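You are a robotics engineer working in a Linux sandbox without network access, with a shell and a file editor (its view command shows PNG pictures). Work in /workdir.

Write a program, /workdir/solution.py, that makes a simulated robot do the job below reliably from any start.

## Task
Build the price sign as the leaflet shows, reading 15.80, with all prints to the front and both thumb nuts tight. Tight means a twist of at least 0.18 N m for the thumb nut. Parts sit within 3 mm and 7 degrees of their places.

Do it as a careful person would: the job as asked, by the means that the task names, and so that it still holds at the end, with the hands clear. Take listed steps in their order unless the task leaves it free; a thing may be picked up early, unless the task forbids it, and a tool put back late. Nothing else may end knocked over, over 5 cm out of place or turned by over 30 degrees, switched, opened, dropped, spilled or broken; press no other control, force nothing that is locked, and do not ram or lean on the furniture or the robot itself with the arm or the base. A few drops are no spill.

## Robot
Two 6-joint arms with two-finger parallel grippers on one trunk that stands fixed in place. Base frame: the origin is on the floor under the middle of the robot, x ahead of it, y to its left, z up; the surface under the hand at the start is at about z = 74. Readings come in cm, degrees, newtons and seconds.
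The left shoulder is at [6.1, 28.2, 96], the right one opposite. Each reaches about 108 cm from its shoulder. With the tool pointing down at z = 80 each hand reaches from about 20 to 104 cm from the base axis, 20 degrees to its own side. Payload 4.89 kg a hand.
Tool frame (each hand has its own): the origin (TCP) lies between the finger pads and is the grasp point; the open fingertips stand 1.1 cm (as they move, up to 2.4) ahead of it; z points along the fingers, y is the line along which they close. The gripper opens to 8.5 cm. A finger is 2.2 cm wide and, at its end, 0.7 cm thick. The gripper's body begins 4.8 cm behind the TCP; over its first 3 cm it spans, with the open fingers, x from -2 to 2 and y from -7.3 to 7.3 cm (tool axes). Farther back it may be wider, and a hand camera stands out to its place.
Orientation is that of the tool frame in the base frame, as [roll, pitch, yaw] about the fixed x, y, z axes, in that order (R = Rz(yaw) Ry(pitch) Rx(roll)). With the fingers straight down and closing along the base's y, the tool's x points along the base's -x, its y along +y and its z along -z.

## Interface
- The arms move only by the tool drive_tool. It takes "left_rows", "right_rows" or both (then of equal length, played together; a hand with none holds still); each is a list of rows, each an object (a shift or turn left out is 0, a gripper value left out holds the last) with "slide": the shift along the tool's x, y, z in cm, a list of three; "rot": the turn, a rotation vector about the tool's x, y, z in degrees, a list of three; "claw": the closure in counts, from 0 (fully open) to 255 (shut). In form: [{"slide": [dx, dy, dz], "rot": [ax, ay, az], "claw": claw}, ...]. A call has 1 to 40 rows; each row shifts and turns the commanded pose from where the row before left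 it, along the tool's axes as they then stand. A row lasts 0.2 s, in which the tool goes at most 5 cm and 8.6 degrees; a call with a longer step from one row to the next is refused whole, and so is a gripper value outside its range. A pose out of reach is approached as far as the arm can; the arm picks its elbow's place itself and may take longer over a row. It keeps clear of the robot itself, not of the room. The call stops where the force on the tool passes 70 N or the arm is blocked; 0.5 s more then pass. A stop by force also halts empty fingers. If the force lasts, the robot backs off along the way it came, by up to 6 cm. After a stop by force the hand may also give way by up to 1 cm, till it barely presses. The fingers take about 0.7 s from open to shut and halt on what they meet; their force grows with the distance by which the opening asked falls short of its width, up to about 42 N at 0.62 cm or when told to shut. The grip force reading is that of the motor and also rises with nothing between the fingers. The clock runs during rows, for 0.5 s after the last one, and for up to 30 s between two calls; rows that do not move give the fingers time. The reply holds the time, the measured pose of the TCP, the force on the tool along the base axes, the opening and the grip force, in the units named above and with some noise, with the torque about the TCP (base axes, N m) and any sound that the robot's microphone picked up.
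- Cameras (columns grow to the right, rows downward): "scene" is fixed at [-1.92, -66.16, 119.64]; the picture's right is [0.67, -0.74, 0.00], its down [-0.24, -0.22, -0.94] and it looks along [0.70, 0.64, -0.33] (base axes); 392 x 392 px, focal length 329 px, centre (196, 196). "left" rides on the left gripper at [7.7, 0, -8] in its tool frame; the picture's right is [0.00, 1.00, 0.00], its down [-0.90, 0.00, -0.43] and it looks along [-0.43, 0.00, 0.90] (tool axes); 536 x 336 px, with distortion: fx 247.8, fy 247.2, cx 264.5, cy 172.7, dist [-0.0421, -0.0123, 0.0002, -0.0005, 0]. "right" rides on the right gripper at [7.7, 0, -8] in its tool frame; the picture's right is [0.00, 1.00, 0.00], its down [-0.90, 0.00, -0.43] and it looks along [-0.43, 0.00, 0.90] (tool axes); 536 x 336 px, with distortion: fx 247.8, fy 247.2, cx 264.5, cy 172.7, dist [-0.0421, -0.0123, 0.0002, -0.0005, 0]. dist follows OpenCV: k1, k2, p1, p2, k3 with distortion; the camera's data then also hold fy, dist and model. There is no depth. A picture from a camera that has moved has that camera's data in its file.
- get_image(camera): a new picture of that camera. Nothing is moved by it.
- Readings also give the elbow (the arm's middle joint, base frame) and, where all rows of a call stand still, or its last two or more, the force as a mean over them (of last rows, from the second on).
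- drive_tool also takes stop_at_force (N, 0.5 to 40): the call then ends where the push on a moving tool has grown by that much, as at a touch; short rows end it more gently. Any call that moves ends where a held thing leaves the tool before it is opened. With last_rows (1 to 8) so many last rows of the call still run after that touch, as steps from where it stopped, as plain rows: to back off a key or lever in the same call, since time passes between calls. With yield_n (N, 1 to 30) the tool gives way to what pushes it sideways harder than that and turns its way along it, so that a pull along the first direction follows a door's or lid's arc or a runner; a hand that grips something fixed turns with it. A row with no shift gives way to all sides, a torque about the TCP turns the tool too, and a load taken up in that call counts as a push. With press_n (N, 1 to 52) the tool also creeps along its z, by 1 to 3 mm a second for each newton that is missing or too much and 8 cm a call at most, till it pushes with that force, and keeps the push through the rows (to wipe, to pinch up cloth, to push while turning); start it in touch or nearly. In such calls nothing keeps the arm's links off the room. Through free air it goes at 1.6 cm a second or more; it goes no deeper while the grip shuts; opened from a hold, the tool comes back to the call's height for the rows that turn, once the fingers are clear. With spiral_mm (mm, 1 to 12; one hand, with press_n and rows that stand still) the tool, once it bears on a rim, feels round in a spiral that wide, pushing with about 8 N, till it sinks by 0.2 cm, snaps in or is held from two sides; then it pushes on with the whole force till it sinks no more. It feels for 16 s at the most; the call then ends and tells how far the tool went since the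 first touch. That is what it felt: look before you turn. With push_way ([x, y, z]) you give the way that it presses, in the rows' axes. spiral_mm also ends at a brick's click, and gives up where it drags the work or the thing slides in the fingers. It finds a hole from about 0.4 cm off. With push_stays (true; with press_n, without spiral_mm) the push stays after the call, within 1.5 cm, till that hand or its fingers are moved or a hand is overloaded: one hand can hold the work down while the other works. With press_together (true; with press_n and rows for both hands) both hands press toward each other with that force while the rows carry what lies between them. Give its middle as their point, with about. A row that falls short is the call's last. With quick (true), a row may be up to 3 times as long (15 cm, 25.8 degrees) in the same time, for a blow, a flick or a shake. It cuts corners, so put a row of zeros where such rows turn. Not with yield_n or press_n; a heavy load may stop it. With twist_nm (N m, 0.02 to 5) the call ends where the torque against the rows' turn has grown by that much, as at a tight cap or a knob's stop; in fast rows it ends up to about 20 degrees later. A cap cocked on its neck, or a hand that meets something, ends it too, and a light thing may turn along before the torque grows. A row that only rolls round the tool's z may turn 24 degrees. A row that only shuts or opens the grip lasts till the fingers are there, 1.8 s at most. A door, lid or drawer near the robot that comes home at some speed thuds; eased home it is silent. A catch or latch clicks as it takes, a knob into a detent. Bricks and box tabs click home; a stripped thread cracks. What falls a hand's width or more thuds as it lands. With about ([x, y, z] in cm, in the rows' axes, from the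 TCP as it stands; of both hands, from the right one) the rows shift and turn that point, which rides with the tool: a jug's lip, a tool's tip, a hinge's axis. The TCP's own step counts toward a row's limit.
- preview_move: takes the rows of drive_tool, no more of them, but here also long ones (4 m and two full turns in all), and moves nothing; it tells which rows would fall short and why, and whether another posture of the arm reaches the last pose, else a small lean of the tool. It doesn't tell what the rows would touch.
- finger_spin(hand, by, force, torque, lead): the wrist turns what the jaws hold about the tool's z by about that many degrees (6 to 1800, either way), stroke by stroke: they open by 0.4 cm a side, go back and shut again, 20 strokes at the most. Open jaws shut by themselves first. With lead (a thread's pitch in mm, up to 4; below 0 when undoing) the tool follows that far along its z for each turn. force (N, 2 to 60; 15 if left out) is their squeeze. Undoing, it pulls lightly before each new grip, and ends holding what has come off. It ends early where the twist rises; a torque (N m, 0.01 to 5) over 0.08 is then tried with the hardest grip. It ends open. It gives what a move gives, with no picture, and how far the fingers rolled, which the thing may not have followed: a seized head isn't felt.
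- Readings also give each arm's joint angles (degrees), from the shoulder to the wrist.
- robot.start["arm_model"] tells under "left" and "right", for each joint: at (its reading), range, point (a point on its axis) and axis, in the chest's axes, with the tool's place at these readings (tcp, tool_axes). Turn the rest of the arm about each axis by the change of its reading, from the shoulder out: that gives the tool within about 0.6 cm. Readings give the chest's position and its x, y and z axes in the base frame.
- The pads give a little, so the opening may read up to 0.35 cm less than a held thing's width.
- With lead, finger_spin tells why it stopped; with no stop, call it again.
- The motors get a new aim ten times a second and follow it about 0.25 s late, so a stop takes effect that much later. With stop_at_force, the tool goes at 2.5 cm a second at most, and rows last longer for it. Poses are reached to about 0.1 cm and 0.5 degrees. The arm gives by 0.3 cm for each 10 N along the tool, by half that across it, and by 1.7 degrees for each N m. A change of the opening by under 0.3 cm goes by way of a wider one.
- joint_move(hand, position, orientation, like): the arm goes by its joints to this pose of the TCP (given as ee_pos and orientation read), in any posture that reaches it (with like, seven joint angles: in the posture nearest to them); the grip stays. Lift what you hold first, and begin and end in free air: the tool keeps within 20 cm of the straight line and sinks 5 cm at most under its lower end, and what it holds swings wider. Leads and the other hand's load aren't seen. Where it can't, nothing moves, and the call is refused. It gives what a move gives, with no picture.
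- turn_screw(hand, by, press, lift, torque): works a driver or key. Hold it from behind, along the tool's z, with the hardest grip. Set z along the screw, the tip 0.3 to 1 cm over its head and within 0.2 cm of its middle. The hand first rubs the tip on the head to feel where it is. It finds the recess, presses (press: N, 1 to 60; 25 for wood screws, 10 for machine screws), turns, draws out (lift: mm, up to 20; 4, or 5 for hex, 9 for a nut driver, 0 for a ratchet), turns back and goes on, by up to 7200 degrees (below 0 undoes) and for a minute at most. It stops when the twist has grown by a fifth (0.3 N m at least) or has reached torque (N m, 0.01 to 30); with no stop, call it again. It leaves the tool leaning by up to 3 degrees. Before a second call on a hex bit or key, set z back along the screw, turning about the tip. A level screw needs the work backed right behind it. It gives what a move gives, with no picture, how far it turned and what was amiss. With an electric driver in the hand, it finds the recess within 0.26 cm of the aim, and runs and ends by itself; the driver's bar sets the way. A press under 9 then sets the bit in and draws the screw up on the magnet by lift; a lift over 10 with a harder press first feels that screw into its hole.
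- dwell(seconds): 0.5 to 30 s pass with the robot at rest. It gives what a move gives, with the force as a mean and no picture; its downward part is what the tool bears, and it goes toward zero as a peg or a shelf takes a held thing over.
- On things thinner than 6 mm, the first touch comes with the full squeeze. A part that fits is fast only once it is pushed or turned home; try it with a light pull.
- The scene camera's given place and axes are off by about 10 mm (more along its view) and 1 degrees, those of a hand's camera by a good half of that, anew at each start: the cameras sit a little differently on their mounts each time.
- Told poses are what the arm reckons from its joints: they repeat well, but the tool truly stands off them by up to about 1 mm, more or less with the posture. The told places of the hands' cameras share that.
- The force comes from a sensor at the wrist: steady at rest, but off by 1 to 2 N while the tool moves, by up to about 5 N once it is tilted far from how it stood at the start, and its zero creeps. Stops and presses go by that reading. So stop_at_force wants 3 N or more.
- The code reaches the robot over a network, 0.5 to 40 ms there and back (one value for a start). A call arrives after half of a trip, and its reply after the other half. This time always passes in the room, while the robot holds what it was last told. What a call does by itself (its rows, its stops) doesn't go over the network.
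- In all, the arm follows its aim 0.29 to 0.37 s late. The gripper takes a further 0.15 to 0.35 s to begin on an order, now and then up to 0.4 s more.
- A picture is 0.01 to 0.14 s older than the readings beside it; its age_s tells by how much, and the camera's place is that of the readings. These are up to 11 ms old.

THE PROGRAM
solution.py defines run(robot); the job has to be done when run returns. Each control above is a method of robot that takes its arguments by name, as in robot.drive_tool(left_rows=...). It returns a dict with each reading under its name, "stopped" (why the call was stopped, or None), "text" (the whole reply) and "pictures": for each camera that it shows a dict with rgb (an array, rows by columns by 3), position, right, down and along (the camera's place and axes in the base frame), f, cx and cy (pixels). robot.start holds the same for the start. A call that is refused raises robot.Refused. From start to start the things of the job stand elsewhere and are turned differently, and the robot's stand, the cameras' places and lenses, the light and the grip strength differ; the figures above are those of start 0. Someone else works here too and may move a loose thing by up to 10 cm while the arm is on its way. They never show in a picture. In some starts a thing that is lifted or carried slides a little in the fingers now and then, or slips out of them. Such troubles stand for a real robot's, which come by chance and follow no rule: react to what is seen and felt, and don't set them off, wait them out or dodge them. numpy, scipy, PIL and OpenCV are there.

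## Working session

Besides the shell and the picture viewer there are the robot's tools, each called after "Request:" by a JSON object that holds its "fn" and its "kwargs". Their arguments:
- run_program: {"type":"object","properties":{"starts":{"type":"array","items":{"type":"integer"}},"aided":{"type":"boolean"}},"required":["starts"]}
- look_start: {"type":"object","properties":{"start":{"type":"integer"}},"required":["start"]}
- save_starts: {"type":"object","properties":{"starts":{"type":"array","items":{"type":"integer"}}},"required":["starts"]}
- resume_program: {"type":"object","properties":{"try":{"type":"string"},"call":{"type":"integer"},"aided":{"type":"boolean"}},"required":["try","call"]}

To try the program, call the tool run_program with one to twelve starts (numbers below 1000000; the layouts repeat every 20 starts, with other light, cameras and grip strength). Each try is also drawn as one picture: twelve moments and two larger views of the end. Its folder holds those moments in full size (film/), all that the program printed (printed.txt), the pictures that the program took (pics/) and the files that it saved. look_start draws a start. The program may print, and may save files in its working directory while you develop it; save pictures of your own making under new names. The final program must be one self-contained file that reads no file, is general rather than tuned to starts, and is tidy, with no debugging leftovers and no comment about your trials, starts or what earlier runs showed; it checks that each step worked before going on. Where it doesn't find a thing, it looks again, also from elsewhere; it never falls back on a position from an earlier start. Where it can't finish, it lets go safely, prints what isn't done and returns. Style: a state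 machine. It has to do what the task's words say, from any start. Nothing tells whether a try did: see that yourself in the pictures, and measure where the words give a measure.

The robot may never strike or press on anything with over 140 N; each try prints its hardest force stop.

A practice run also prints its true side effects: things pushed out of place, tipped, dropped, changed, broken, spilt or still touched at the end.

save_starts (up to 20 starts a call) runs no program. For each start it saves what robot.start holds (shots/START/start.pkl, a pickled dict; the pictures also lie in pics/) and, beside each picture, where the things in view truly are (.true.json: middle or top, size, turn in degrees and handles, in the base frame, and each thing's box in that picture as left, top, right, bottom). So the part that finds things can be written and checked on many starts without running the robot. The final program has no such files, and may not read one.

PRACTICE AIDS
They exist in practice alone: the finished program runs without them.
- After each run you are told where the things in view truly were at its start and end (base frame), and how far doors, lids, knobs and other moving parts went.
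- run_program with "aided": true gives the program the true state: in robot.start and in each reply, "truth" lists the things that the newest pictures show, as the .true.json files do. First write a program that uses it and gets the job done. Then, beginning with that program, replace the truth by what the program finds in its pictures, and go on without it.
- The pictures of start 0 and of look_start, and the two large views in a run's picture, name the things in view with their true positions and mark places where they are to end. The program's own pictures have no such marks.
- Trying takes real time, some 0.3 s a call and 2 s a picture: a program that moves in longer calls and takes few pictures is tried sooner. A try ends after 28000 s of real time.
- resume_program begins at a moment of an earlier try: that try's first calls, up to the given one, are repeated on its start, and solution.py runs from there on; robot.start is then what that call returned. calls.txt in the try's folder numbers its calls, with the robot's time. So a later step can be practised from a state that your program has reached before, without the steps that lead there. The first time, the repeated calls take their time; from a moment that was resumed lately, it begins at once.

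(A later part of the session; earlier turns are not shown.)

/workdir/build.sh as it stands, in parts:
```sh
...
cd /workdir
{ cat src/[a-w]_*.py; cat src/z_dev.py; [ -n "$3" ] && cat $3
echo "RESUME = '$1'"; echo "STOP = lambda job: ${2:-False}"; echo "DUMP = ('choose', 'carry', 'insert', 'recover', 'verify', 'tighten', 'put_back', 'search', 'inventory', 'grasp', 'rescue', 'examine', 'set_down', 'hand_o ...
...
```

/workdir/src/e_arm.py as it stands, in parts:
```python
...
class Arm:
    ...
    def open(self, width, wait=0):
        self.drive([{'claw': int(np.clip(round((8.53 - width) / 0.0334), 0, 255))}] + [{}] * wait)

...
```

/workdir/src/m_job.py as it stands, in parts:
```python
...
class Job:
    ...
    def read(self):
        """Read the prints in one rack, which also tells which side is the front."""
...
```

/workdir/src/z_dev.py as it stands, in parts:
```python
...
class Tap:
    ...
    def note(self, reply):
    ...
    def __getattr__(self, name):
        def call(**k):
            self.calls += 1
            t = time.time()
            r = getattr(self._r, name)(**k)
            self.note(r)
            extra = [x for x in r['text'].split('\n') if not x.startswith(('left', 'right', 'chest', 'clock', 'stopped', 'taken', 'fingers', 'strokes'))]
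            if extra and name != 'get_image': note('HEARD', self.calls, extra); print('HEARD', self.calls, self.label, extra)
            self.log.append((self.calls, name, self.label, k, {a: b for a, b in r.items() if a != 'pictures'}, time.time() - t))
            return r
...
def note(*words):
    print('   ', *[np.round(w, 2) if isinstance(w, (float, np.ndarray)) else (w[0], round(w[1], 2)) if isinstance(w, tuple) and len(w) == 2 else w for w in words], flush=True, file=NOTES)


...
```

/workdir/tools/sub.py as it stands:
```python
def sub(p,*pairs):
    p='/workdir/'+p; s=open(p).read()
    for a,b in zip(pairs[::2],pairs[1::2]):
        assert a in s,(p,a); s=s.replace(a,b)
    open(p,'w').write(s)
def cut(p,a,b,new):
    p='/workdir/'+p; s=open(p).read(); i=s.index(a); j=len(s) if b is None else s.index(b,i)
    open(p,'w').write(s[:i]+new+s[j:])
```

Request:
{"fn": "run_program", "kwargs": {"starts": [130,131,132,133,134,135], "aided": true}}

```text
start 130: the program ran to its end; ended at 1268 s after 812 calls; force stops 0; side effects: ps star is still touched; picture: runs/027_start130/film.png
truly, at the start (base frame, cm): sign base middle [64.0, -1.5, 76.2], turned -90.0 degrees; number one tile middle [45.7, 28.7, 78.3], turned -62.0 degrees; number five tile middle [61.7, 21.6, 78.3], turned -92.0 degrees; decimal point tile middle [48.8, 22.9, 78.3], turned -62.0 degrees; number eight tile middle [62.3, 41.4, 78.3], turned -92.0 degrees; number zero tile middle [42.6, 34.5, 78.3], turned -62.0 degrees; unit tile middle [62.2, 34.8, 78.3], turned -92.0 degrees; grooved post middle [51.1, -40.0, 84.0], turned -51.0 degrees; grooved post middle [55.5, -45.5, 84.0], turned 129.0 degrees; middle bar middle [49.1, 2.5, 74.7], turned 77.0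 degrees; name board middle [75.3, -32.9, 78.4], turned -109.0 degrees; top rail middle [77.2, 4.0, 75.3], turned -102.0 degrees; offer star middle [81.1, 29.6, 79.2], turned -102.0 degrees; thumb nut middle [51.0, -30.8, 74.8], turned 173.0 degrees; thumb nut middle [55.7, -22.7, 74.8], turned 12.0 degrees; number six tile middle [39.5, 40.4, 78.3], turned -62.0 degrees
truly, at the end (base frame, cm): sign base middle [64.0, -1.5, 76.2], turned -90.0 degrees; number one tile middle [45.7, 28.7, 78.3], turned -62.0 degrees; number five tile middle [61.7, 21.6, 78.3], turned -92.0 degrees; decimal point tile middle [48.8, 22.9, 78.3], turned -62.0 degrees; number eight tile middle [62.3, 41.4, 78.3], turned -92.0 degrees; number zero tile middle [42.6, 34.5, 78.3], turned -62.0 degrees; unit tile middle [62.2, 34.8, 78.3], turned -92.0 degrees; grooved post middle [64.0, 11.8, 84.8], turned -90.0 degrees; grooved post middle [64.0, -14.8, 84.8], turned 90.0 degrees; middle bar middle [64.0, -1.5, 83.5], turned 90.0 degrees; name board middle [64.1, -1.5, 87.8], turned -90.0 degrees; top rail middle [64.0, -1.6, 92.9], turned -89.0 degrees; offer star middle [56.1, -10.0, 105.5], turned 60.0 degrees; thumb nut middle [51.0, -30.8, 74.8], turned 173.0 degrees; thumb nut middle [55.7, -22.7, 74.8], turned 12.0 degrees; number three tile middle [61.9, 28.2, 78.3], turned -92.0 degrees
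d_over board ['every row is in reach']
TRACED 617 board at [ 64.   10.  104.5] tilt 1 True err [0.04 0.03 0.03] tilt 0
HEARD 619 approach board ['every row is in reach']
part_hands: the right arm has no free way to [ 33. -48. 112.]
HEARD 631 part_hands board ['every row is in reach']
HEARD 634 carry board ['every row is in reach']
HEARD 651 verify board ['every row is in reach']
verify: the board does not sit right
HEARD 656 find board ['every row is in reach']
HEARD 660 approach board ['every row is in reach']
HEARD 670 carry board ['every row is in reach']
HEARD 684 verify board ['every row is in reach']
HEARD 687 find rail ['every row is in reach']
HEARD 691 approach rail ['every row is in reach']
HEARD 702 carry rail ['every row is in reach']
HEARD 716 verify rail ['every row is in reach']
HEARD 719 find star ['every row is in reach']
HEARD 723 approach star ['every row is in reach']
HEARD 732 carry star ['every row is in reach']
DROP 733 star
HEARD 736 recover star ['every row is in reach']
HEARD 739 recover star ['every row is in reach']
HEARD 743 examine star ['every row is in reach']
HEARD 746 examine star ['every row is in reach']
HEARD 749 examine star ['every row is in reach']
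TRACED 751 star at [76.3 28.5 75.5] tilt 105 True err [ 0.05  0.03 -0.01] tilt 105
HEARD 753 rescue star ['every row is in reach']
HEARD 762 offer star ['every row is in reach']
HEARD 767 hand_over star ['every row is in reach']
HEARD 770 hand_over star ['every row is in reach']
HEARD 773 hand_over star ['every row is in reach']
TRACED 775 star at [ 56.1  -9.9 105.5] tilt 2 True err [-0.05 -0.07  0.  ] tilt 1
HEARD 777 approach star ['every row is in reach']
part_hands: the left arm has no free way to [ 31.  38. 112.]
part_hands: the left arm was stopped: it fell short
part_hands: the left arm was stopped: it fell short
part_hands: the left arm was stopped: it fell short
part_hands: the left arm was stopped: it fell short
part_hands: the left arm was stopped: it fell short
part_hands: the left arm was stopped: it fell short
part_hands: the left arm was stopped: it fell short
part_hands: the left arm was stopped: it fell short
part_hands: the left arm was stopped: it fell short
part_hands: the left arm was stopped: it fell short
part_hands: the left arm was stopped: it fell short
part_hands: the left arm was stopped: it fell short
give_up: the left arm was stopped: it fell short
Not done; still to be fitted: star
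step 13 calls 812 pictures 139 real 826 own 126 clock 1267.7

start 131: the program ran to its end; ended at 774 s after 516 calls; force stops 0; side effects: none; picture: runs/027_start131/film.png
truly, at the start (base frame, cm): sign base middle [71.0, -3.0, 76.2], turned -88.0 degrees; number one tile middle [57.8, 28.3, 78.3], turned -80.0 degrees; number five tile middle [68.4, 23.4, 78.3], turned -84.0 degrees; decimal point tile middle [58.9, 21.8, 78.3], turned -80.0 degrees; number eight tile middle [66.2, 43.1, 78.3], turned -84.0 degrees; number zero tile middle [56.7, 34.8, 78.3], turned -80.0 degrees; unit tile middle [67.0, 36.5, 78.3], turned -84.0 degrees; grooved post middle [60.2, -36.4, 84.0], turned -67.0 degrees; grooved post middle [62.9, -42.8, 84.0], turned 113.0 degrees; middle bar middle [46.1, -1.1, 74.7], turned 36.0 degrees; name board middle [75.1, -36.3, 78.4], turned -78.0 degrees; top rail middle [80.0, 0.3, 75.3], turned -91.0 degrees; offer star middle [86.9, 20.7, 79.2], turned -78.0 degrees; thumb nut middle [60.1, -14.5, 74.8], turned -113.0 degrees; thumb nut middle [61.4, -27.1, 74.8], turned 170.0 degrees; number three tile middle [67.7, 30.0, 78.3], turned -84.0 degrees
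truly, at the end (base frame, cm): sign base middle [71.0, -3.0, 76.2], turned -88.0 degrees; number one tile middle [57.8, 28.3, 78.3], turned -80.0 degrees; number five tile middle [68.4, 23.4, 78.3], turned -84.0 degrees; decimal point tile middle [58.9, 21.8, 78.3], turned -80.0 degrees; number eight tile middle [66.2, 43.1, 78.3], turned -84.0 degrees; number zero tile middle [56.7, 34.8, 78.3], turned -80.0 degrees; unit tile middle [67.0, 36.5, 78.3], turned -84.0 degrees; grooved post middle [70.6, 10.2, 84.8], turned -88.0 degrees; grooved post middle [71.3, -16.3, 84.8], turned 92.0 degrees; middle bar middle [71.0, -3.0, 83.5], turned 92.0 degrees; name board middle [71.0, -3.1, 87.8], turned -88.0 degrees; top rail middle [71.0, -3.1, 92.9], turned -88.0 degrees; offer star middle [70.9, -3.1, 97.2], turned -88.0 degrees; thumb nut middle [60.1, -14.5, 74.8], turned -113.0 degrees; thumb nut middle [61.4, -27.1, 74.8], turned 170.0 degrees; number six tile middle [55.5, 41.3, 78.3], turned -80.0 degrees
d ['every row is in reach']
HEARD 266 carry board ['every row is in reach']
HEARD 281 verify board ['every row is in reach']
HEARD 284 find rail ['every row is in reach']
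HEARD 288 approach rail ['every row is in reach']
EVENT 290 approach rail above: rail  err -8.17 -0.63 0.00 yaw 0.3 tilt 0 [74.0, 76.6] open 4.79
approach: the rail is not where it was
HEARD 291 search rail ['every row is in reach']
HEARD 294 choose rail ['every row is in reach']
HEARD 296 find rail ['every row is in reach']
HEARD 300 approach rail ['every row is in reach']
HEARD 312 carry rail ['every row is in reach']
HEARD 328 verify rail ['every row is in reach']
HEARD 331 find star ['every row is in reach']
HEARD 335 approach star ['every row is in reach']
HEARD 345 carry star ['every row is in reach']
HEARD 346 carry star ['heard: thud']
DROP 346 star
HEARD 349 recover star ['every row is in reach']
HEARD 352 recover star ['every row is in reach']
HEARD 356 examine star ['every row is in reach']
HEARD 359 examine star ['every row is in reach']
HEARD 362 examine star ['every row is in reach']
TRACED 364 star at [78.  43.8 77.2] tilt 60 True err [-0.02 -0.   -0.01] tilt 60
HEARD 366 rescue star ['every row is in reach']
HEARD 375 carry star ['every row is in reach']
HEARD 386 verify star ['every row is in reach']
EVENT 388 verify star verify: star  err -0.01 0.41 0.00 yaw 0.3 tilt 5 [92.8, 101.6] open 1.71
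verify: the star does not sit right
HEARD 391 choose star ['every row is in reach']
HEARD 393 find star ['every row is in reach']
HEARD 397 approach star ['every row is in reach']
HEARD 407 carry star ['every row is in reach']
HEARD 420 verify star ['every row is in reach']
verify: the star does not sit right
HEARD 425 find star ['every row is in reach']
HEARD 429 approach star ['every row is in reach']
HEARD 439 carry star ['every row is in reach']
HEARD 451 verify star ['every row is in reach']
verify: the star does not sit right
HEARD 456 find star ['every row is in reach']
HEARD 460 approach star ['every row is in reach']
HEARD 469 carry star ['every row is in reach']
HEARD 480 verify star ['every row is in reach']
verify: the star does not sit right
HEARD 485 find star ['every row is in reach']
HEARD 489 approach star ['every row is in reach']
HEARD 500 carry star ['every row is in reach']
HEARD 512 verify star ['every row is in reach']
HEARD 515 finish  ['every row is in reach']
Fitted, but not seen to sit right: star
step 14 calls 516 pictures 123 real 473 own 52 clock 773.8

start 132: the program ran to its end; ended at 894 s after 568 calls; force stops 0; side effects: ps star is still touched; picture: runs/027_start132/film.png
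truly, at the start (base frame, cm): sign base middle [48.4, 0.6, 76.2], turned -85.0 degrees; number one tile middle [48.1, 31.2, 78.3], turned -76.0 degrees; number five tile middle [62.0, 14.1, 78.3], turned -95.0 degrees; decimal point tile middle [49.7, 24.8, 78.3], turned -76.0 degrees; number eight tile middle [63.8, 33.8, 78.3], turned -95.0 degrees; number zero tile middle [46.5, 37.6, 78.3], turned -76.0 degrees; unit tile middle [63.3, 27.3, 78.3], turned -95.0 degrees; grooved post middle [44.8, -34.5, 84.0], turned -127.0 degrees; grooved post middle [40.6, -40.2, 84.0], turned 53.0 degrees; middle bar middle [79.5, 0.3, 74.7], turned -85.0 degrees; name board middle [61.3, -22.1, 78.4], turned -85.0 degrees; top rail middle [74.3, -4.0, 75.3], turned 90.0 degrees; offer star middle [76.4, 20.2, 79.2], turned -103.0 degrees; thumb nut middle [36.5, -16.0, 74.8], turned -41.0 degrees; thumb nut middle [48.4, -25.3, 74.8], turned 136.0 degrees; name board holder middle [61.3, -22.1, 75.0], turned -85.0 degrees
truly, at the end (base frame, cm): sign base middle [48.4, 0.6, 76.2], turned -85.0 degrees; number one tile middle [48.1, 31.2, 78.3], turned -76.0 degrees; number five tile middle [62.0, 14.1, 78.3], turned -95.0 degrees; decimal point tile middle [49.7, 24.8, 78.3], turned -76.0 degrees; number eight tile middle [63.8, 33.8, 78.3], turned -95.0 degrees; number zero tile middle [46.5, 37.6, 78.3], turned -76.0 degrees; unit tile middle [63.3, 27.3, 78.3], turned -95.0 degrees; grooved post middle [47.4, 13.8, 84.8], turned -86.0 degrees; grooved post middle [49.5, -12.6, 84.8], turned 95.0 degrees; middle bar middle [48.4, 0.5, 83.5], turned -85.0 degrees; name board middle [48.5, 0.6, 87.8], turned -86.0 degrees; top rail middle [48.5, 0.7, 92.9], turned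 -86.0 degrees; offer star middle [56.0, 0.0, 105.4], turned 60.0 degrees; thumb nut middle [36.5, -16.0, 74.8], turned -41.0 degrees; thumb nut middle [48.4, -25.3, 74.8], turned 136.0 degrees; number three tile middle [62.6, 20.7, 78.3], turned -95.0 degrees
EARD 502 approach star ['every row is in reach']
HEARD 503 approach star ['every row is in reach']
approach: the right hand has no free way to the star
HEARD 508 hand_over star ['every row is in reach']
HEARD 511 hand_over star ['every row is in reach']
HEARD 514 hand_over star ['every row is in reach']
TRACED 516 star at [ 56.    0.  105.3] tilt 2 True err [ 0.02 -0.02  0.1 ] tilt 1
HEARD 518 approach star ['every row is in reach']
HEARD 519 approach star ['every row is in reach']
HEARD 520 approach star ['every row is in reach']
HEARD 521 approach star ['every row is in reach']
HEARD 522 approach star ['every row is in reach']
HEARD 523 approach star ['every row is in reach']
approach: the right hand has no free way to the star
HEARD 528 hand_over star ['every row is in reach']
HEARD 531 hand_over star ['every row is in reach']
HEARD 534 hand_over star ['every row is in reach']
TRACED 536 star at [ 56.    0.  105.3] tilt 2 True err [ 0.03 -0.02  0.11] tilt 1
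HEARD 538 approach star ['every row is in reach']
HEARD 539 approach star ['every row is in reach']
HEARD 540 approach star ['every row is in reach']
HEARD 541 approach star ['every row is in reach']
HEARD 542 approach star ['every row is in reach']
HEARD 543 approach star ['every row is in reach']
approach: the right hand has no free way to the star
HEARD 548 hand_over star ['every row is in reach']
HEARD 551 hand_over star ['every row is in reach']
HEARD 554 hand_over star ['every row is in reach']
TRACED 556 star at [ 56.    0.  105.3] tilt 2 True err [ 0.02 -0.04  0.07] tilt 1
HEARD 558 approach star ['every row is in reach']
HEARD 559 approach star ['every row is in reach']
HEARD 560 approach star ['every row is in reach']
HEARD 561 approach star ['every row is in reach']
HEARD 562 approach star ['every row is in reach']
HEARD 563 approach star ['every row is in reach']
approach: the right hand has no free way to the star
HEARD 567 hand_over star ['every row is in reach']
set_down: the left arm has no free way to a free place
set_down: the left arm has no free way to a free place
set_down: the left arm has no free way to a free place
set_down: the left arm has no free way to a free place
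set_down: the left arm has no free way to a free place
set_down: the left arm has no free way to a free place
set_down: the left arm has no free way to a free place
give_up: the left arm has no free way to a free place
Not done; still to be fitted: star
step 13 calls 568 pictures 117 real 572 own 92 clock 894.1

start 133: the program ran to its end; ended at 626 s after 466 calls; force stops 0; side effects: ps card is still touched; picture: runs/027_start133/film.png
truly, at the start (base frame, cm): sign base middle [64.7, -3.9, 76.2], turned -97.0 degrees; number one tile middle [49.2, 30.3, 78.3], turned -81.0 degrees; number five tile middle [64.2, 23.9, 78.3], turned -109.0 degrees; decimal point tile middle [50.2, 23.7, 78.3], turned -81.0 degrees; number eight tile middle [70.6, 42.6, 78.3], turned -109.0 degrees; number zero tile middle [48.1, 36.8, 78.3], turned -81.0 degrees; unit tile middle [68.5, 36.4, 78.3], turned -109.0 degrees; grooved post middle [67.6, -38.7, 84.0], turned -107.0 degrees; grooved post middle [65.5, -45.4, 84.0], turned 73.0 degrees; middle bar middle [43.7, -0.5, 74.7], turned 48.0 degrees; name board middle [78.7, -33.4, 78.4], turned -106.0 degrees; top rail middle [78.3, -1.1, 75.3], turned 72.0 degrees; offer star middle [82.5, 26.1, 79.2], turned -91.0 degrees; thumb nut middle [48.5, -28.6, 74.8], turned -117.0 degrees; thumb nut middle [54.5, -13.7, 74.8], turned -97.0 degrees; number six tile middle [47.1, 43.3, 78.3], turned -81.0 degrees
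truly, at the end (base frame, cm): sign base middle [64.7, -3.9, 76.2], turned -97.0 degrees; number one tile middle [49.2, 30.3, 78.3], turned -81.0 degrees; number five tile middle [64.2, 23.9, 78.3], turned -109.0 degrees; decimal point tile middle [50.2, 23.7, 78.3], turned -81.0 degrees; number zero tile middle [48.1, 36.8, 78.3], turned -81.0 degrees; unit tile middle [68.5, 36.4, 78.3], turned -109.0 degrees; grooved post middle [66.4, 9.3, 84.8], turned -97.0 degrees; grooved post middle [63.1, -17.1, 84.8], turned 83.0 degrees; middle bar middle [64.7, -3.8, 83.5], turned 83.0 degrees; name board middle [64.0, 10.1, 104.5], turned 120.0 degrees; top rail middle [78.3, -1.1, 75.3], turned 71.0 degrees; offer star middle [82.5, 26.1, 79.2], turned -91.0 degrees; thumb nut middle [48.5, -28.6, 74.8], turned -117.0 degrees; thumb nut middle [54.5, -13.7, 74.8], turned -97.0 degrees; number three tile middle [66.4, 30.1, 78.3], turned -109.0 degrees; number six tile middle [47.1, 43.3, 78.3], turned -81.0 degrees
']
HEARD 398 approach board ['every row is in reach']
HEARD 399 approach board ['every row is in reach']
HEARD 400 approach board ['every row is in reach']
HEARD 401 approach board ['every row is in reach']
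approach: the left hand has no free way to the board
HEARD 406 hand_over board ['every row is in reach']
HEARD 409 hand_over board ['every row is in reach']
HEARD 412 hand_over board ['every row is in reach']
TRACED 414 board at [ 64.1  10.3 104.6] tilt 1 True err [-0.08 -0.2  -0.12] tilt 0
HEARD 416 approach board ['every row is in reach']
HEARD 417 approach board ['every row is in reach']
HEARD 418 approach board ['every row is in reach']
HEARD 419 approach board ['every row is in reach']
HEARD 420 approach board ['every row is in reach']
HEARD 421 approach board ['every row is in reach']
approach: the left hand has no free way to the board
HEARD 426 hand_over board ['every row is in reach']
HEARD 429 hand_over board ['every row is in reach']
HEARD 432 hand_over board ['every row is in reach']
TRACED 434 board at [ 64.1  10.3 104.6] tilt 1 True err [-0.07 -0.2  -0.09] tilt 0
HEARD 436 approach board ['every row is in reach']
HEARD 437 approach board ['every row is in reach']
HEARD 438 approach board ['every row is in reach']
HEARD 439 approach board ['every row is in reach']
HEARD 440 approach board ['every row is in reach']
HEARD 441 approach board ['every row is in reach']
approach: the left hand has no free way to the board
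HEARD 446 hand_over board ['every row is in reach']
HEARD 449 hand_over board ['every row is in reach']
HEARD 452 hand_over board ['every row is in reach']
TRACED 454 board at [ 64.1  10.3 104.7] tilt 1 True err [-0.08 -0.19 -0.15] tilt 0
HEARD 456 approach board ['every row is in reach']
HEARD 457 approach board ['every row is in reach']
HEARD 458 approach board ['every row is in reach']
HEARD 459 approach board ['every row is in reach']
HEARD 460 approach board ['every row is in reach']
HEARD 461 approach board ['every row is in reach']
approach: the left hand has no free way to the board
HEARD 465 hand_over board ['every row is in reach']
set_down: the right arm has no free way to a free place
set_down: the right arm has no free way to a free place
set_down: the right arm has no free way to a free place
set_down: the right arm has no free way to a free place
give_up: the right arm has no free way to a free place
Not done; still to be fitted: board, rail, nut, nut, star
step 9 calls 466 pictures 91 real 413 own 55 clock 625.9

start 134: the program ran to its end; ended at 1107 s after 636 calls; force stops 0; side effects: none; picture: runs/027_start134/film.png
truly, at the start (base frame, cm): sign base middle [66.6, -0.2, 76.2], turned -90.0 degrees; number one tile middle [58.2, 28.8, 78.3], turned -85.0 degrees; number five tile middle [67.8, 25.7, 78.3], turned -87.0 degrees; decimal point tile middle [58.8, 22.2, 78.3], turned -85.0 degrees; number eight tile middle [66.7, 45.5, 78.3], turned -87.0 degrees; number zero tile middle [57.6, 35.4, 78.3], turned -85.0 degrees; unit tile middle [67.1, 38.9, 78.3], turned -87.0 degrees; grooved post middle [56.5, -37.2, 84.0], turned -103.0 degrees; grooved post middle [54.9, -44.0, 84.0], turned 77.0 degrees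; middle bar middle [52.3, -6.0, 74.7], turned -121.0 degrees; name board middle [78.9, -31.7, 78.4], turned -82.0 degrees; top rail middle [78.4, -2.3, 75.3], turned -91.0 degrees; offer star middle [77.5, 29.2, 79.2], turned -102.0 degrees; thumb nut middle [37.7, -17.6, 74.8], turned 50.0 degrees; thumb nut middle [69.2, -25.1, 74.8], turned 116.0 degrees; number six tile middle [57.1, 41.9, 78.3], turned -85.0 degrees
truly, at the end (base frame, cm): sign base middle [66.5, 0.3, 76.2], turned -90.0 degrees; number one tile middle [58.2, 28.8, 78.3], turned -85.0 degrees; number five tile middle [67.8, 25.7, 78.3], turned -87.0 degrees; decimal point tile middle [58.8, 22.2, 78.3], turned -85.0 degrees; number eight tile middle [66.7, 45.5, 78.3], turned -87.0 degrees; number zero tile middle [57.6, 35.4, 78.3], turned -85.0 degrees; unit tile middle [67.1, 38.9, 78.3], turned -87.0 degrees; grooved post middle [66.5, 13.6, 84.8], turned -91.0 degrees; grooved post middle [66.5, -13.0, 84.8], turned 90.0 degrees; middle bar middle [66.5, 0.3, 83.5], turned -90.0 degrees; name board middle [41.0, 8.8, 74.2], turned -91.0 degrees; top rail middle [80.0, -2.4, 75.3], turned -92.0 degrees; offer star middle [77.5, 29.2, 79.2], turned -102.0 degrees; thumb nut middle [37.7, -17.6, 74.8], turned 50.0 degrees; thumb nut middle [69.1, -25.1, 74.8], turned 116.0 degrees; number six tile middle [57.1, 41.9, 78.3], turned -85.0 degrees
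45 approach board ['every row is in reach']
HEARD 546 approach board ['every row is in reach']
HEARD 547 approach board ['every row is in reach']
approach: the right hand has no free way to the board
HEARD 552 hand_over board ['every row is in reach']
HEARD 555 hand_over board ['every row is in reach']
HEARD 558 hand_over board ['every row is in reach']
TRACED 560 board at [ 63.8  -0.2 104.4] tilt 1 True err [-0.12  0.04 -0.1 ] tilt 1
HEARD 562 approach board ['every row is in reach']
HEARD 563 approach board ['every row is in reach']
HEARD 564 approach board ['every row is in reach']
HEARD 565 approach board ['every row is in reach']
HEARD 566 approach board ['every row is in reach']
HEARD 567 approach board ['every row is in reach']
approach: the right hand has no free way to the board
HEARD 572 hand_over board ['every row is in reach']
HEARD 575 hand_over board ['every row is in reach']
HEARD 578 hand_over board ['every row is in reach']
TRACED 580 board at [ 63.8  -0.2 104.4] tilt 1 True err [-0.09  0.05 -0.13] tilt 0
HEARD 582 approach board ['every row is in reach']
HEARD 583 approach board ['every row is in reach']
HEARD 584 approach board ['every row is in reach']
HEARD 585 approach board ['every row is in reach']
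HEARD 586 approach board ['every row is in reach']
HEARD 587 approach board ['every row is in reach']
approach: the right hand has no free way to the board
HEARD 592 hand_over board ['every row is in reach']
HEARD 595 hand_over board ['every row is in reach']
HEARD 598 hand_over board ['every row is in reach']
TRACED 600 board at [ 63.8  -0.2 104.5] tilt 1 True err [-0.12  0.05 -0.17] tilt 0
HEARD 602 approach board ['every row is in reach']
HEARD 603 approach board ['every row is in reach']
HEARD 604 approach board ['every row is in reach']
HEARD 605 approach board ['every row is in reach']
HEARD 606 approach board ['every row is in reach']
HEARD 607 approach board ['every row is in reach']
approach: the right hand has no free way to the board
HEARD 611 hand_over board ['every row is in reach']
HEARD 613 set_down board ['every row is in reach']
HEARD 624 examine board ['every row is in reach']
HEARD 627 examine board ['every row is in reach']
HEARD 630 examine board ['every row is in reach']
TRACED 632 board at [40.9  8.9 74.2] tilt 90 False err [ 0.07 -0.06 -0.01] tilt 90
HEARD 635 finish board ['every row is in reach']
Not done; still to be fitted: board, rail, nut, nut, star
step 9 calls 636 pictures 126 real 729 own 142 clock 1107.1

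start 135: the program ran to its end; ended at 620 s after 388 calls; force stops 0; side effects: none; picture: runs/027_start135/film.png
truly, at the start (base frame, cm): sign base middle [57.1, 7.7, 76.2], turned -81.0 degrees; number one tile middle [36.9, 29.4, 78.3], turned -112.0 degrees; number five tile middle [64.0, 33.4, 78.3], turned -92.0 degrees; decimal point tile middle [34.4, 23.2, 78.3], turned -112.0 degrees; number eight tile middle [64.8, 53.2, 78.3], turned -92.0 degrees; number zero tile middle [39.4, 35.5, 78.3], turned -112.0 degrees; unit tile middle [64.6, 46.6, 78.3], turned -92.0 degrees; grooved post middle [47.9, -29.2, 84.0], turned -53.0 degrees; grooved post middle [52.1, -34.8, 84.0], turned 127.0 degrees; middle bar middle [36.5, 3.5, 74.7], turned -84.0 degrees; name board middle [73.1, -24.6, 78.4], turned -71.0 degrees; top rail middle [73.4, 8.1, 75.3], turned 66.0 degrees; offer star middle [77.6, 37.6, 79.2], turned -75.0 degrees; thumb nut middle [43.0, -1.3, 74.8], turned -33.0 degrees; thumb nut middle [53.9, -11.9, 74.8], turned -166.0 degrees; number six tile middle [41.8, 41.6, 78.3], turned -112.0 degrees
truly, at the end (base frame, cm): sign base middle [57.1, 7.7, 76.2], turned -81.0 degrees; number one tile middle [36.9, 29.4, 78.3], turned -112.0 degrees; number five tile middle [64.0, 33.4, 78.3], turned -92.0 degrees; decimal point tile middle [34.4, 23.2, 78.3], turned -112.0 degrees; number eight tile middle [64.8, 53.2, 78.3], turned -92.0 degrees; number zero tile middle [39.4, 35.5, 78.3], turned -112.0 degrees; unit tile middle [64.6, 46.6, 78.3], turned -92.0 degrees; grooved post middle [55.0, 20.8, 84.8], turned -81.0 degrees; grooved post middle [59.1, -5.4, 84.8], turned 99.0 degrees; middle bar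 middle [57.1, 7.7, 83.5], turned -81.0 degrees; name board middle [73.0, -24.3, 78.4], turned -71.0 degrees; top rail middle [73.4, 8.1, 75.3], turned 66.0 degrees; offer star middle [77.6, 37.6, 79.2], turned -75.0 degrees; thumb nut middle [43.0, -1.3, 74.8], turned -33.0 degrees; thumb nut middle [53.9, -11.9, 74.8], turned -166.0 degrees; number six tile middle [41.8, 41.6, 78.3], turned -112.0 degrees
.0, 101.0] open 0.4
insert: the board does not go in
HEARD 271 put_back board ['every row is in reach']
HEARD 281 choose board ['every row is in reach']
HEARD 283 find board ['every row is in reach']
find: the board rack is not where it was
HEARD 286 search board ['every row is in reach']
HEARD 289 search board ['every row is in reach']
HEARD 292 find board ['every row is in reach']
find: the board rack is not where it was
HEARD 295 search board ['every row is in reach']
HEARD 298 search board ['every row is in reach']
HEARD 301 find board ['every row is in reach']
find: the board rack is not where it was
HEARD 304 search board ['every row is in reach']
HEARD 307 search board ['every row is in reach']
HEARD 310 find board ['every row is in reach']
find: the board rack is not where it was
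HEARD 313 search board ['every row is in reach']
HEARD 316 search board ['every row is in reach']
HEARD 319 find board ['every row is in reach']
find: the board rack is not where it was
HEARD 322 search board ['every row is in reach']
HEARD 325 search board ['every row is in reach']
HEARD 328 find board ['every row is in reach']
find: the board rack is not where it was
HEARD 331 search board ['every row is in reach']
HEARD 334 search board ['every row is in reach']
HEARD 337 find board ['every row is in reach']
find: the board rack is not where it was
HEARD 340 search board ['every row is in reach']
HEARD 343 search board ['every row is in reach']
HEARD 346 find board ['every row is in reach']
find: the board rack is not where it was
HEARD 349 search board ['every row is in reach']
HEARD 352 search board ['every row is in reach']
HEARD 355 find board ['every row is in reach']
find: the board rack is not where it was
HEARD 358 search board ['every row is in reach']
HEARD 361 search board ['every row is in reach']
HEARD 364 find board ['every row is in reach']
find: the board rack is not where it was
HEARD 367 search board ['every row is in reach']
HEARD 370 search board ['every row is in reach']
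HEARD 373 find board ['every row is in reach']
find: the board rack is not where it was
HEARD 376 search board ['every row is in reach']
HEARD 379 search board ['every row is in reach']
HEARD 382 find board ['every row is in reach']
find: the board rack is not where it was
HEARD 387 finish board ['every row is in reach']
finish: the right arm was stopped: it fell short
Not done; still to be fitted: board, rail, nut, nut, star
step 9 calls 388 pictures 96 real 411 own 58 clock 620.0
```

```bash
cd /workdir; python - <<'E'
exec(open('/workdir/tools/sub.py').read())
sub('src/z_dev.py',"if extra and name != 'get_image': note(","if name == 'preview_move':\n                if 'short' in r['text']: note('PREVIEW', r['text'][:160])\n            elif extra and name != 'get_image': note(")
E
cat > tools/n.sh <<'E'
#!/bin/bash
# n.sh run-dir-prefix from-call to-call : notes without the noise
awk -v a=${2:-0} -v b=${3:-99999} '/^\[/{c=substr($1,2)+0} c>=a && c<=b' /workdir/runs/$1*/notes.txt | grep -v "every row\|^    trace\|^    confirm\|^    misfits" | cut -c1-${4:-170}
E
chmod +x tools/n.sh; tools/n.sh 027_start130 150 660 | grep -v "^    groove\|^    found\|^    own\|^    gripped" | head -150
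```

```text
[150] 221s verify post
    verify 0.67 [ 0.04 -0.02  0.02 -0.08 -0.18 -0.03] [] err -0.04 0.08 0.00 yaw -0.6 tilt 0
[154] 225s choose 
[154] 225s find bar
[157] 228s approach bar
    above ('right', 180, 0, 0) 1.31 0.86 0.83 err 0.10 -0.00 0.02 yaw -0.9 tilt 0
[161] 233s grasp bar
[167] 242s carry bar
    base 1.0 err 0.07 -0.06 0.00 yaw -0.4 tilt 0
[171] 246s insert bar
    stopped None [-0.3 -0.2 -0.3] [0.03 0.01 0.01] [-0.01  0.    0.25  0.3   0.   -0.03]
[184] 286s verify bar
    verify 0.87 [-0.02  0.05 -0.05  2.72  0.15  0.1 ] [-0.06  0.09] err 0.07 -0.06 0.00 yaw -0.4 tilt 0
[188] 290s choose 
[188] 290s find board
[191] 295s approach board
    above ('right', 180, 0, 0) 3.68 0.7 0.9 err 0.00 -0.06 0.01 yaw -0.3 tilt 0
[195] 300s grasp board
[202] 309s carry board
    DROP board
[204] 311s recover board
    leads [ 80.37 -34.87  75.23   0.88] [ 68.61 -62.07  78.05   0.33] [102.8  -19.    78.09   0.31] [ 55.58 -64.62  80.78   0.19] [ 48.85 -55.33  78.48   0.17] [ 58.29 -5
[212] 321s examine board
    merit 3 0.83
    orient [0.   0.   0.39 0.95]
    TRACED 222 board at [ 80.2 -34.9  75.4] tilt 106 True err [-0.12 -0.01 -0.08] tilt 107
[222] 336s rescue board
    pinch right 7.18 -1.88 lean 15.77 15.77 rest 105.77 0.2
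    pinched 7.16 32.5 [ 0.3 -0.5  2.7] [ 0.05  0.01 -0.09 -0.07  0.02  0.06]
[231] 360s offer board
    offer [ 64.  10. 101.   0.   0. -60.] 90.0
    SETBACK offer the part slipped out of the fingers
[234] 377s recover board
    leads [81.26 -5.36 78.43  0.49] [86.66  2.87 77.76  0.28] [ 81.09 -69.39  77.86   0.06] [ 78.18 -49.09  90.25   0.02] [ 72.64 -48.61  88.34   0.02] [ 71.39 -54.44  80
[239] 388s examine board
    merit 3 0.88
    orient [0.4  0.95 0.   0.  ]
    TRACED 249 board at [82.7 -5.9 74.2] tilt 90 True err [-0.08 -0.09 -0.01] tilt 90
[249] 402s rescue board
    pinch right 7.18 -1.47 lean 0.0 0.0 rest 90.0 0.04
    pinched 7.21 32.7 [-0.4 -1.   3.3] [ 0.01 -0.02 -0.05 -0.1   0.    0.06]
[258] 426s offer board
    offer [ 64.  10. 101.   0.   0. -60.] 90.0
    HEARD 261 ['heard: thud']
    SETBACK offer the part slipped out of the fingers
[261] 445s recover board
    leads [81.62 12.47 76.08  0.85] [86.3  17.41 80.    0.47] [86.57 17.47 80.76  0.26] [ 63.43 -41.95  76.38   0.08] [ 62.58 -36.48  82.28  -0.04] [ 60.95 -28.53  88.53 
[266] 456s examine board
    merit 1 0.0
[270] 462s examine board
    merit 3 0.86
    orient [0. 0. 0. 0.]
    TRACED 282 board at [81.8 12.2 75.9] tilt 118 False err [ 0.06  0.16 -0.19] tilt 64
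[282] 480s rescue board
[282] 480s drag board
    drag left [ 82.47  12.18  78.2  180.     0.   180.  ] [-3.  -5.2]
[289] 505s examine board
    merit 3 0.9
    orient [0. 0. 0. 0.]
    TRACED 299 board at [80.8  9.1 75.1] tilt 80 False err [ 0.09 -0.03 -0.12] tilt 81
[299] 518s rescue board
    pinch right 7.18 -1.6 lean 10.03 10.03 rest 79.97 0.07
    pinched 7.21 32.7 [-0.2 -1.1  0.1] [-0.02  0.02 -0.08 -0.17  0.01 -0.05]
    EVENT 314 rescue board lifted: rail  err 1.02 -1.03 0.00 yaw -0.7 tilt 0 [74.0, 76.6] open 7.21
[314] 559s offer board
    SETBACK offer the right arm has no free way to the other hand
[315] 570s set_down board
    set None [-0.5 -1.3 -0.4] [ 0.04  0.09 -0.   -0.07  0.07 -0.09]
[333] 595s examine board
    merit 3 0.89
    orient [0. 0. 0. 0.]
    TRACED 343 board at [41.  -0.1 74.2] tilt 90 False err [-0.06 -0.1  -0.01] tilt 90
[343] 606s rescue board
    pinch right 7.18 -1.33 lean 0.0 0.0 rest 90.0 0.02
    pinched 7.21 32.9 [-0.2 -1.  -0.3] [ 0.01  0.01  0.    0.1   0.   -0.06]
[351] 624s offer board
    offer [ 48. -10. 101.   0.   0. -90.] 90.0
[355] 644s hand_over board
    offered 3 0.87 [ 0.04  0.02 -0.27  0.56 -0.43  0.42]
    orient [0.37 0.93 0.   0.  ]
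    TRACED 435 board at [ 48.  -10.1 104.3] tilt 179 True err [ 0.02 -0.    0.15] tilt 180
[437] 662s offer board
    SETBACK offer the right arm has no free way to the other hand
[438] 667s set_down board
    set None [-0.9 -0.8  2.5] [ 0.04  0.02 -0.07 -0.16  0.03 -0.22]
[447] 692s examine board
    merit 3 0.91
    orient [0. 0. 0. 0.]
    TRACED 457 board at [40.7  0.  74.2] tilt 90 False err [-0.1  -0.03 -0.01] tilt 90
[457] 706s rescue board
    pinch right 7.18 -1.33 lean 0.0 0.0 rest 90.0 0.02
    pinched 7.21 32.9 [-0.1 -0.9 -0.1] [-0.   -0.04 -0.01 -0.1   0.1   0.13]
[466] 731s offer board
    offer [ 64.  10. 101.   0.   0. 120.] 90.0
[469] 750s hand_over board
    offered 3 0.85 [ 0.03  0.   -0.07 -1.11  0.05  0.45]
    orient [0.93 0.34 0.   0.  ]
    TRACED 480 board at [ 63.8   9.9 104.5] tilt 1 True err [ 0.   -0.05  0.06] tilt 0
[480] 764s approach board
    SETBACK approach the left hand has no free way to the board
[487] 766s withdraw board
[489] 768s choose board
[489] 768s hand_over board
    offered 3 0.78 [-0.01 -0.03 -0.05 -0.45 -0.27 -0.08]
    TRACED 500 board at [ 63.8   9.9 104.5] tilt 2 True err [ 0.01 -0.05  0.01] tilt 0
[500] 779s approach board
    SETBACK approach the left hand has no free way to the board
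[507] 781s withdraw board
[509] 783s choose board
[509] 783s hand_over board
    offered 3 0.8 [-0.02  0.06 -0.02  0.36 -0.26 -0.17]
    TRACED 520 board at [ 63.8   9.9 104.5] tilt 1 True err [0.02 0.1  0.03] tilt 0
[520] 794s approach board
    SETBACK approach the left hand has no free way to the board
[527] 795s withdraw board
[529] 798s choose board
[529] 798s hand_over board
    offered 3 0.84 [0.01 0.01 0.05 0.43 0.14 0.15]
    TRACED 540 board at [ 63.8   9.9 104.5] tilt 1 True err [ 0.02 -0.02 -0.02] tilt 0
[540] 808s approach board
    SETBACK approach the left hand has no free way to the board
[547] 810s withdraw board
[549] 813s choose board
[549] 813s hand_over board
    offered 3 0.86 [-0.01 -0.03 -0.01 -0.36 -0.03 -0.12]
    TRACED 560 board at [ 63.8   9.9 104.5] tilt 1 True err [ 0.01  0.08 -0.  ] tilt 0
[560] 823s approach board
    SETBACK approach the left hand has no free way to the board
[567] 825s withdraw board
[569] 828s choose board
[569] 828s hand_over board
[572] 834s set_down board
    set stopped in row 15 (r [ 0.2 -1.1  0.5] [-0.04  0.14 -0.13 -0.22  0.    0.34]
[581] 857s examine board
    merit 3 0.87
    orient [0. 0. 0. 0.]
    TRACED 591 board at [41.  -9.  74.2] tilt 90 False err [-0.09  0.04 -0.01] tilt 90
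[591] 867s rescue board
    pinch right 7.18 -1.33 lean 0.0 0.0 rest 90.0 0.02
    pinched 7.21 32.4 [-0.1 -0.9  0.7] [-0.01  0.01 -0.04 -0.2   0.2   0.1 ]
[602] 894s offer board
    offer [ 64.  10. 101.   0.   0. 120.] 90.0
[606] 916s hand_over board
    offered 3 0.88 [ 0.05 -0.02 -0.17 -1.35  0.04  0.54]
    orient [0.94 0.37 0.   0.  ]
    TRACED 617 board at [ 64.   10.  104.5] tilt 1 True err [0.04 0.03 0.03] tilt 0
[617] 930s approach board
    above ('left', 180, -15, 0) 0.26 0.87 0.81 err 0.03 -0.09 -0.05 yaw -0.2 tilt 0
[621] 936s grasp board
[626] 943s part_hands board
```

```bash
cd /workdir; for s in 131 132 133 134 135; do echo == $s; tools/n.sh 027_start$s 150 | grep  "pinch\|offer \|SETBACK\|DROP\|EVENT\|TRACED\|drag\|verify 0\|HEARD" | uniq | cut -c1-150| awk '{k=$1$2$3$4$5; if (c[k]++<3) print}' | head -42; done
```

```text
== 131
    verify 0.93 [-0.05  0.05 -0.03  2.34 -0.03  0.02] [-0.04  0.06] err 0.04 -0.06 0.00 yaw 0.4 tilt 0
    DROP board
    SETBACK examine the board was not found
    TRACED 253 board at [ 75.1 -36.4  78.4] tilt 0 True err [-0.03  0.06 -0.04] tilt 0
    verify 0.99 [ 0.    0.01  0.    0.1  -0.   -0.01] [0.01 0.09] err 0.07 -0.02 0.00 yaw 0.4 tilt 0
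    EVENT 290 approach rail above: rail  err -8.17 -0.63 0.00 yaw 0.3 tilt 0 [74.0, 76.6] open 4.79
    SETBACK approach the rail is not where it was
    verify 0.97 [ 0.01  0.03 -0.01  1.07 -0.14 -0.05] [] err 0.03 -0.04 0.00 yaw 0.2 tilt 0
    HEARD 346 ['heard: thud']
    DROP star
    TRACED 364 star at [78.  43.8 77.2] tilt 60 True err [-0.02 -0.   -0.01] tilt 60
    pinch left 0.38 -0.3 lean 15.0 15.0 rest 60.13 0.0
    pinched 0.42 27.5 [-0.3  0.   0. ] [-0.06  0.04 -0.01 -0.12  0.1  -0.19]
    EVENT 388 verify star verify: star  err -0.01 0.41 0.00 yaw 0.3 tilt 5 [92.8, 101.6] open 1.71
    verify 0.76 [-0.02 -0.01  0.32 -4.1  -0.56  0.5 ] [] err -0.01 0.41 0.00 yaw 0.3 tilt 5
    SETBACK verify the star does not sit right
    verify 0.93 [-0.02 -0.04  0.36 -0.39 -0.17  0.36] [] err 0.05 0.06 0.00 yaw 0.3 tilt 0
    SETBACK verify the star does not sit right
    verify 0.82 [ 0.07 -0.    0.36  0.31 -0.21 -0.07] [] err 0.03 -0.00 0.00 yaw 0.3 tilt 0
    SETBACK verify the star does not sit right
    verify 0.89 [-0.05  0.02  0.3  -0.03 -0.11  0.1 ] [] err -0.05 -0.04 0.00 yaw 0.2 tilt 0
    verify 0.89 [ 0.05  0.    0.29  1.97  0.06 -0.05] [] err 0.07 -0.17 0.00 yaw 0.2 tilt 2
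== 132
    verify 0.96 [-0.05  0.07 -0.04  3.32 -0.08  0.1 ] [-0.01  0.06] err 0.05 0.01 0.00 yaw 0.4 tilt 0
    DROP board
    TRACED 214 board at [48.3  0.2 91.7] tilt 17 True err [ 0.5  -0.14 -0.23] tilt 19
    pinch right 0.41 0.7 lean 2.3 2.3 rest 17.22 0.0
    pinched 0.4 16.0 [0.1 1.1 0.1] [ 0.04  0.01 -0.03 -0.1   0.    0.06]
    verify 0.99 [-0.    0.   -0.   -0.06  0.08 -0.02] [-0.02  0.06] err -0.09 0.03 0.00 yaw -0.6 tilt 0
    EVENT 263 insert rail inserted: rail held err 0.04 -0.02 0.07 yaw 0.0 tilt 5 [91.6, 96.7] open 2.39
    EVENT 270 verify rail verify: rail  err 0.09 0.04 1.30 yaw -0.3 tilt 5 [91.6, 96.7] open 3.73
    verify 0.72 [-0.04  0.05  1.29  0.84  4.77 -0.37] [] err 0.09 0.04 1.30 yaw -0.3 tilt 5
    SETBACK verify the rail does not sit right
    TRACED 290 rail at [48.4  0.8 92.9] tilt 174 True err [ 0.09 -0.15  1.26] tilt 5
    pinch right 2.39 -2.33 lean 3.29 45.21 rest 135.0 1.16
    pinched 2.39 19.4 [ 0.6  0.4 -0.1] [-0.01 -0.01  0.   -0.09 -0.3  -0.04]
    TRACED 325 rail at [ 74.8 -24.   75.3] tilt 0 True err [0.07 0.03 0.03] tilt 0
    verify 0.97 [-0.01 -0.    0.01 -0.03  0.13 -0.04] [] err 0.02 0.06 0.00 yaw -0.4 tilt 0
    HEARD 374 ['heard: thud']
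    DROP star
    TRACED 392 star at [54.2  9.4 75.2] tilt 86 True err [-0.02  0.    0.02] tilt 87
[398] 660s drag star
    drag right [ 54.57   9.    77.69 180.     0.    45.  ] [ 3.  -5.2]
    TRACED 417 star at [54.8  8.9 75.1] tilt 86 True err [ 0.07 -0.07  0.02] tilt 86
    pinch left 6.86 -1.62 lean 15.52 15.52 rest 85.86 0.1
    pinched 3.6 19.1 [ 8.9  2.1 17.4] [ 0.03 -0.29 -0.82 -0.38 -0.15  0.18]
    SETBACK rescue the fingers did not close on the star
    TRACED 449 star at [53.8  8.8 75.3] tilt 84 True err [-0.04 -0.11 -0.03] tilt 85
    pinch left 6.86 -1.82 lean 21.73 21.73 rest 83.73 0.1
    pinched 6.91 19.5 [ 0.3 -2.4  1.1] [-0.02  0.06  0.   -0.08  0.06  0.11]
[460] 791s offer star
    offer [  56.    0.  101.    0.    0. -120.] 93.69
    TRACED 476 star at [ 56.    0.  105.4] tilt 2 True err [-0.02 -0.02  0.01] tilt 1
    SETBACK approach the right hand has no free way to the star
    TRACED 496 star at [ 56.   -0.  105.4] tilt 2 True err [0.   0.01 0.03] tilt 1
    SETBACK approach the right hand has no free way to the star
    TRACED 516 star at [ 56.    0.  105.3] tilt 2 True err [ 0.02 -0.02  0.1 ] tilt 1
    SETBACK approach the right hand has no free way to the star
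    TRACED 536 star at [ 56.    0.  105.3] tilt 2 True err [ 0.03 -0.02  0.11] tilt 1
    TRACED 556 star at [ 56.    0.  105.3] tilt 2 True err [ 0.02 -0.04  0.07] tilt 1
    SETBACK set_down the left arm has no free way to a free place
    SETBACK give_up the left arm has no free way to a free place
== 133
    EVENT 174 insert bar inserted: bar held err 0.09 0.00 0.14 yaw 0.0 tilt 2 [82.8, 85.2] open 1.81
    verify 0.91 [-0.12 -0.   -0.05  0.09 -0.02  0.  ] [-0.08  0.11] err 0.07 0.01 0.00 yaw -0.3 tilt 0
    HEARD 197 ['heard: thud']
    DROP board
    TRACED 215 board at [ 68.1 -26.1  76.5] tilt 91 False err [-0.03 -0.06 -0.07] tilt 91
    pinch right 7.18 -1.28 lean 0.58 0.58 rest 90.58 0.0
    pinched 7.2 32.3 [ 0.  -1.3  4.9] [ 0.06 -0.01 -0.15  0.52  0.2  -0.03]
[225] 341s offer board
    offer [ 64.  10. 101.   0.   0. 120.] 90.0
    TRACED 240 board at [ 64.1  10.2 104.8] tilt 178 True err [-0.03 -0.09 -0.18] tilt 178
[242] 381s offer board
    offer [ 64.  10. 101.   0.   0. 120.] 92.07
    TRACED 257 board at [ 64.   10.2 104.7] tilt 0 True err [-0.06 -0.18 -0.04] tilt 1
    SETBACK approach the left hand has no free way to the board
    TRACED 277 board at [ 64.   10.2 104.8] tilt 0 True err [-0.05 -0.17 -0.07] tilt 1
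    SETBACK approach the left hand has no free way to the board
    TRACED 297 board at [ 63.9  10.2 104.8] tilt 0 True err [-0.04 -0.17 -0.12] tilt 1
    SETBACK approach the left hand has no free way to the board
    TRACED 317 board at [ 63.9  10.2 104.7] tilt 0 True err [-0.04 -0.17 -0.  ] tilt 1
    TRACED 349 board at [41.  -3.1 74.2] tilt 90 False err [-0.   -0.02 -0.01] tilt 90
    pinch right 7.18 -1.33 lean 0.0 0.0 rest 90.0 0.02
    pinched 7.2 32.7 [-0.1 -0.4  3.7] [-0.03  0.08 -0.04  0.2  -0.2   0.08]
[359] 521s offer board
    offer [ 64.  10. 101.   0.   0. 120.] 90.0
    TRACED 374 board at [ 64.1  10.3 104.6] tilt 0 True err [-0.06 -0.2  -0.07] tilt 0
    TRACED 394 board at [ 64.1  10.3 104.6] tilt 1 True err [-0.06 -0.21 -0.08] tilt 0
    TRACED 414 board at [ 64.1  10.3 104.6] tilt 1 True err [-0.08 -0.2  -0.12] tilt 0
    TRACED 434 board at [ 64.1  10.3 104.6] tilt 1 True err [-0.07 -0.2  -0.09] tilt 0
    TRACED 454 board at [ 64.1  10.3 104.7] tilt 1 True err [-0.08 -0.19 -0.15] tilt 0
    SETBACK set_down the right arm has no free way to a free place
    SETBACK give_up the right arm has no free way to a free place
== 134
    verify 0.74 [ 0.   -0.02  0.02 -0.1  -0.08  0.19] [] err -0.02 0.02 0.00 yaw 0.6 tilt 0
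    verify 0.91 [-0.08  0.06 -0.03  2.76 -0.06  0.1 ] [-0.03  0.1 ] err 0.01 -0.00 0.00 yaw -0.4 tilt 0
    HEARD 206 ['heard: thud']
    DROP board
    TRACED 224 board at [ 72.1 -15.3  75.5] tilt 112 False err [ 0.01  0.09 -0.15] tilt 69
[224] 345s drag board
    drag right [ 72.72 -15.35  77.92 180.     0.    -0.  ] [0. 6.]
    TRACED 240 board at [ 72.1 -15.2  75.5] tilt 112 False err [-0.    0.03 -0.08] tilt 69
[240] 381s drag board
    drag right [ 72.5  -17.71  77.87 180.     0.    -0.  ] [0. 6.]
    TRACED 257 board at [ 72.1 -10.2  75.5] tilt 111 False err [ 0.03 -0.   -0.14] tilt 71
[257] 423s drag board
    SETBACK drag the right arm was stopped: it fell short
    TRACED 280 board at [ 72.  -10.2  75.5] tilt 110 False err [ 0.08 -0.01 -0.14] tilt 71
[280] 462s drag board
    drag right [ 72.66 -10.21  77.94 180.     0.    -0.  ] [0. 6.]
    TRACED 301 board at [72.1 -4.3 75.5] tilt 110 False err [-0.01  0.   -0.12] tilt 72
[301] 514s drag board
    drag right [ 72.74  -4.33  77.92 180.     0.   180.  ] [0. 6.]
    TRACED 318 board at [72.1  1.7 75.5] tilt 111 False err [-0.02  0.02 -0.09] tilt 71
[318] 551s drag board
    drag right [ 71.64   1.69  78.3  180.     0.   180.  ] [0. 6.]
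    TRACED 335 board at [72.3  7.6 75.5] tilt 110 False err [ 0.09  0.01 -0.05] tilt 72
    pinch left 7.18 -2.72 lean 19.7 19.7 rest 109.7 0.06
    pinched 0.0 33.4 [ 1.9  1.9 16.2] [ 0.02 -0.02 -0.91 -0.4  -0.26  0.16]
    SETBACK rescue the fingers did not close on the board
    TRACED 365 board at [73.2  7.7 75.3] tilt 73 False err [ 0.08 -0.06 -0.07] tilt 74
    pinch left 7.18 -1.59 lean 17.41 17.41 rest 72.59 0.05
    pinched 0.28 3.0 [-0.7  0.8  0.8] [ 0.03 -0.16 -1.    1.21  0.23 -0.06]
    SETBACK rescue the fingers did not close on the board
    TRACED 393 board at [74.5  7.6 75. ] tilt 103 False err [ 0.1  -0.09 -0.04] tilt 77
    pinch left 7.18 -2.13 lean 13.42 13.42 rest 103.42 0.0
    pinched 7.1 43.2 [-1.2  1.   0.9] [ 0.06  0.06 -0.02 -0.12 -0.09  0.06]
    EVENT 401 rescue board lifted: rail  err -0.00 1.01 0.00 yaw -0.9 tilt 0 [74.0, 76.6] open 7.1
    EVENT 401 rescue board lifted: post  err -0.49 -0.02 0.00 yaw -1.4 tilt 0 [75.6, 94.0] open 7.1
    EVENT 401 rescue board lifted: post  err 0.49 0.19 0.00 yaw -0.4 tilt 0 [75.6, 94.0] open 7.1
[401] 727s offer board
    SETBACK offer the part slipped out of the fingers
    TRACED 420 board at [75.4  6.9 74.2] tilt 90 False err [ 0.   -0.13 -0.01] tilt 90
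    pinch left 7.18 -1.6 lean 0.0 0.0 rest 90.0 0.02
    pinched 7.21 43.8 [-1.3  0.6  2.5] [ 0.03  0.02 -0.01 -0.   -0.1  -0.03]
    EVENT 428 rescue board lifted: rail  err 0.09 1.51 0.00 yaw -0.9 tilt 0 [74.0, 76.6] open 7.21
== 135
    verify 0.95 [0.05 0.03 0.01 1.1  0.12 0.01] [-0.03  0.03] err -0.04 -0.01 0.00 yaw 0.0 tilt 0
    DROP board
    TRACED 192 board at [64.4  6.8 75.8] tilt 93 True err [ 0.   -0.   -0.22] tilt 94
[192] 300s drag board
    drag right [ 63.82   6.72  78.46 180.     0.   180.  ] [-0. -6.]
    TRACED 209 board at [64.4  1.  75.9] tilt 94 True err [-0.04 -0.02 -0.19] tilt 94
    pinch right 7.18 -1.7 lean 15.46 15.46 rest 93.8 1.11
    pinched 7.2 21.5 [-0.2 -1.4  4.1] [-0.04 -0.   -0.14  0.25 -0.06  0.06]
[218] 364s offer board
    offer [ 64.  10. 101.   0.   0. -75.] 90.0
    TRACED 233 board at [ 64.1  10.2 104.6] tilt 1 True err [ 0.07 -0.1  -0.03] tilt 1
    EVENT 258 insert board inserted: post  err -0.42 -0.10 -0.00 yaw 0.2 tilt 3 [75.6, 94.1] open 0.4
    EVENT 258 insert board inserted: board held err -0.48 -0.01 0.33 yaw -0.0 tilt 13 [85.8, 98.7] open 0.4
    EVENT 264 insert board inserted: board held err -0.56 -0.01 0.59 yaw -0.1 tilt 21 [85.0, 101.0] open 0.4
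    SETBACK insert the board does not go in
    SETBACK find the board rack is not where it was
    SETBACK finish the right arm was stopped: it fell short
```

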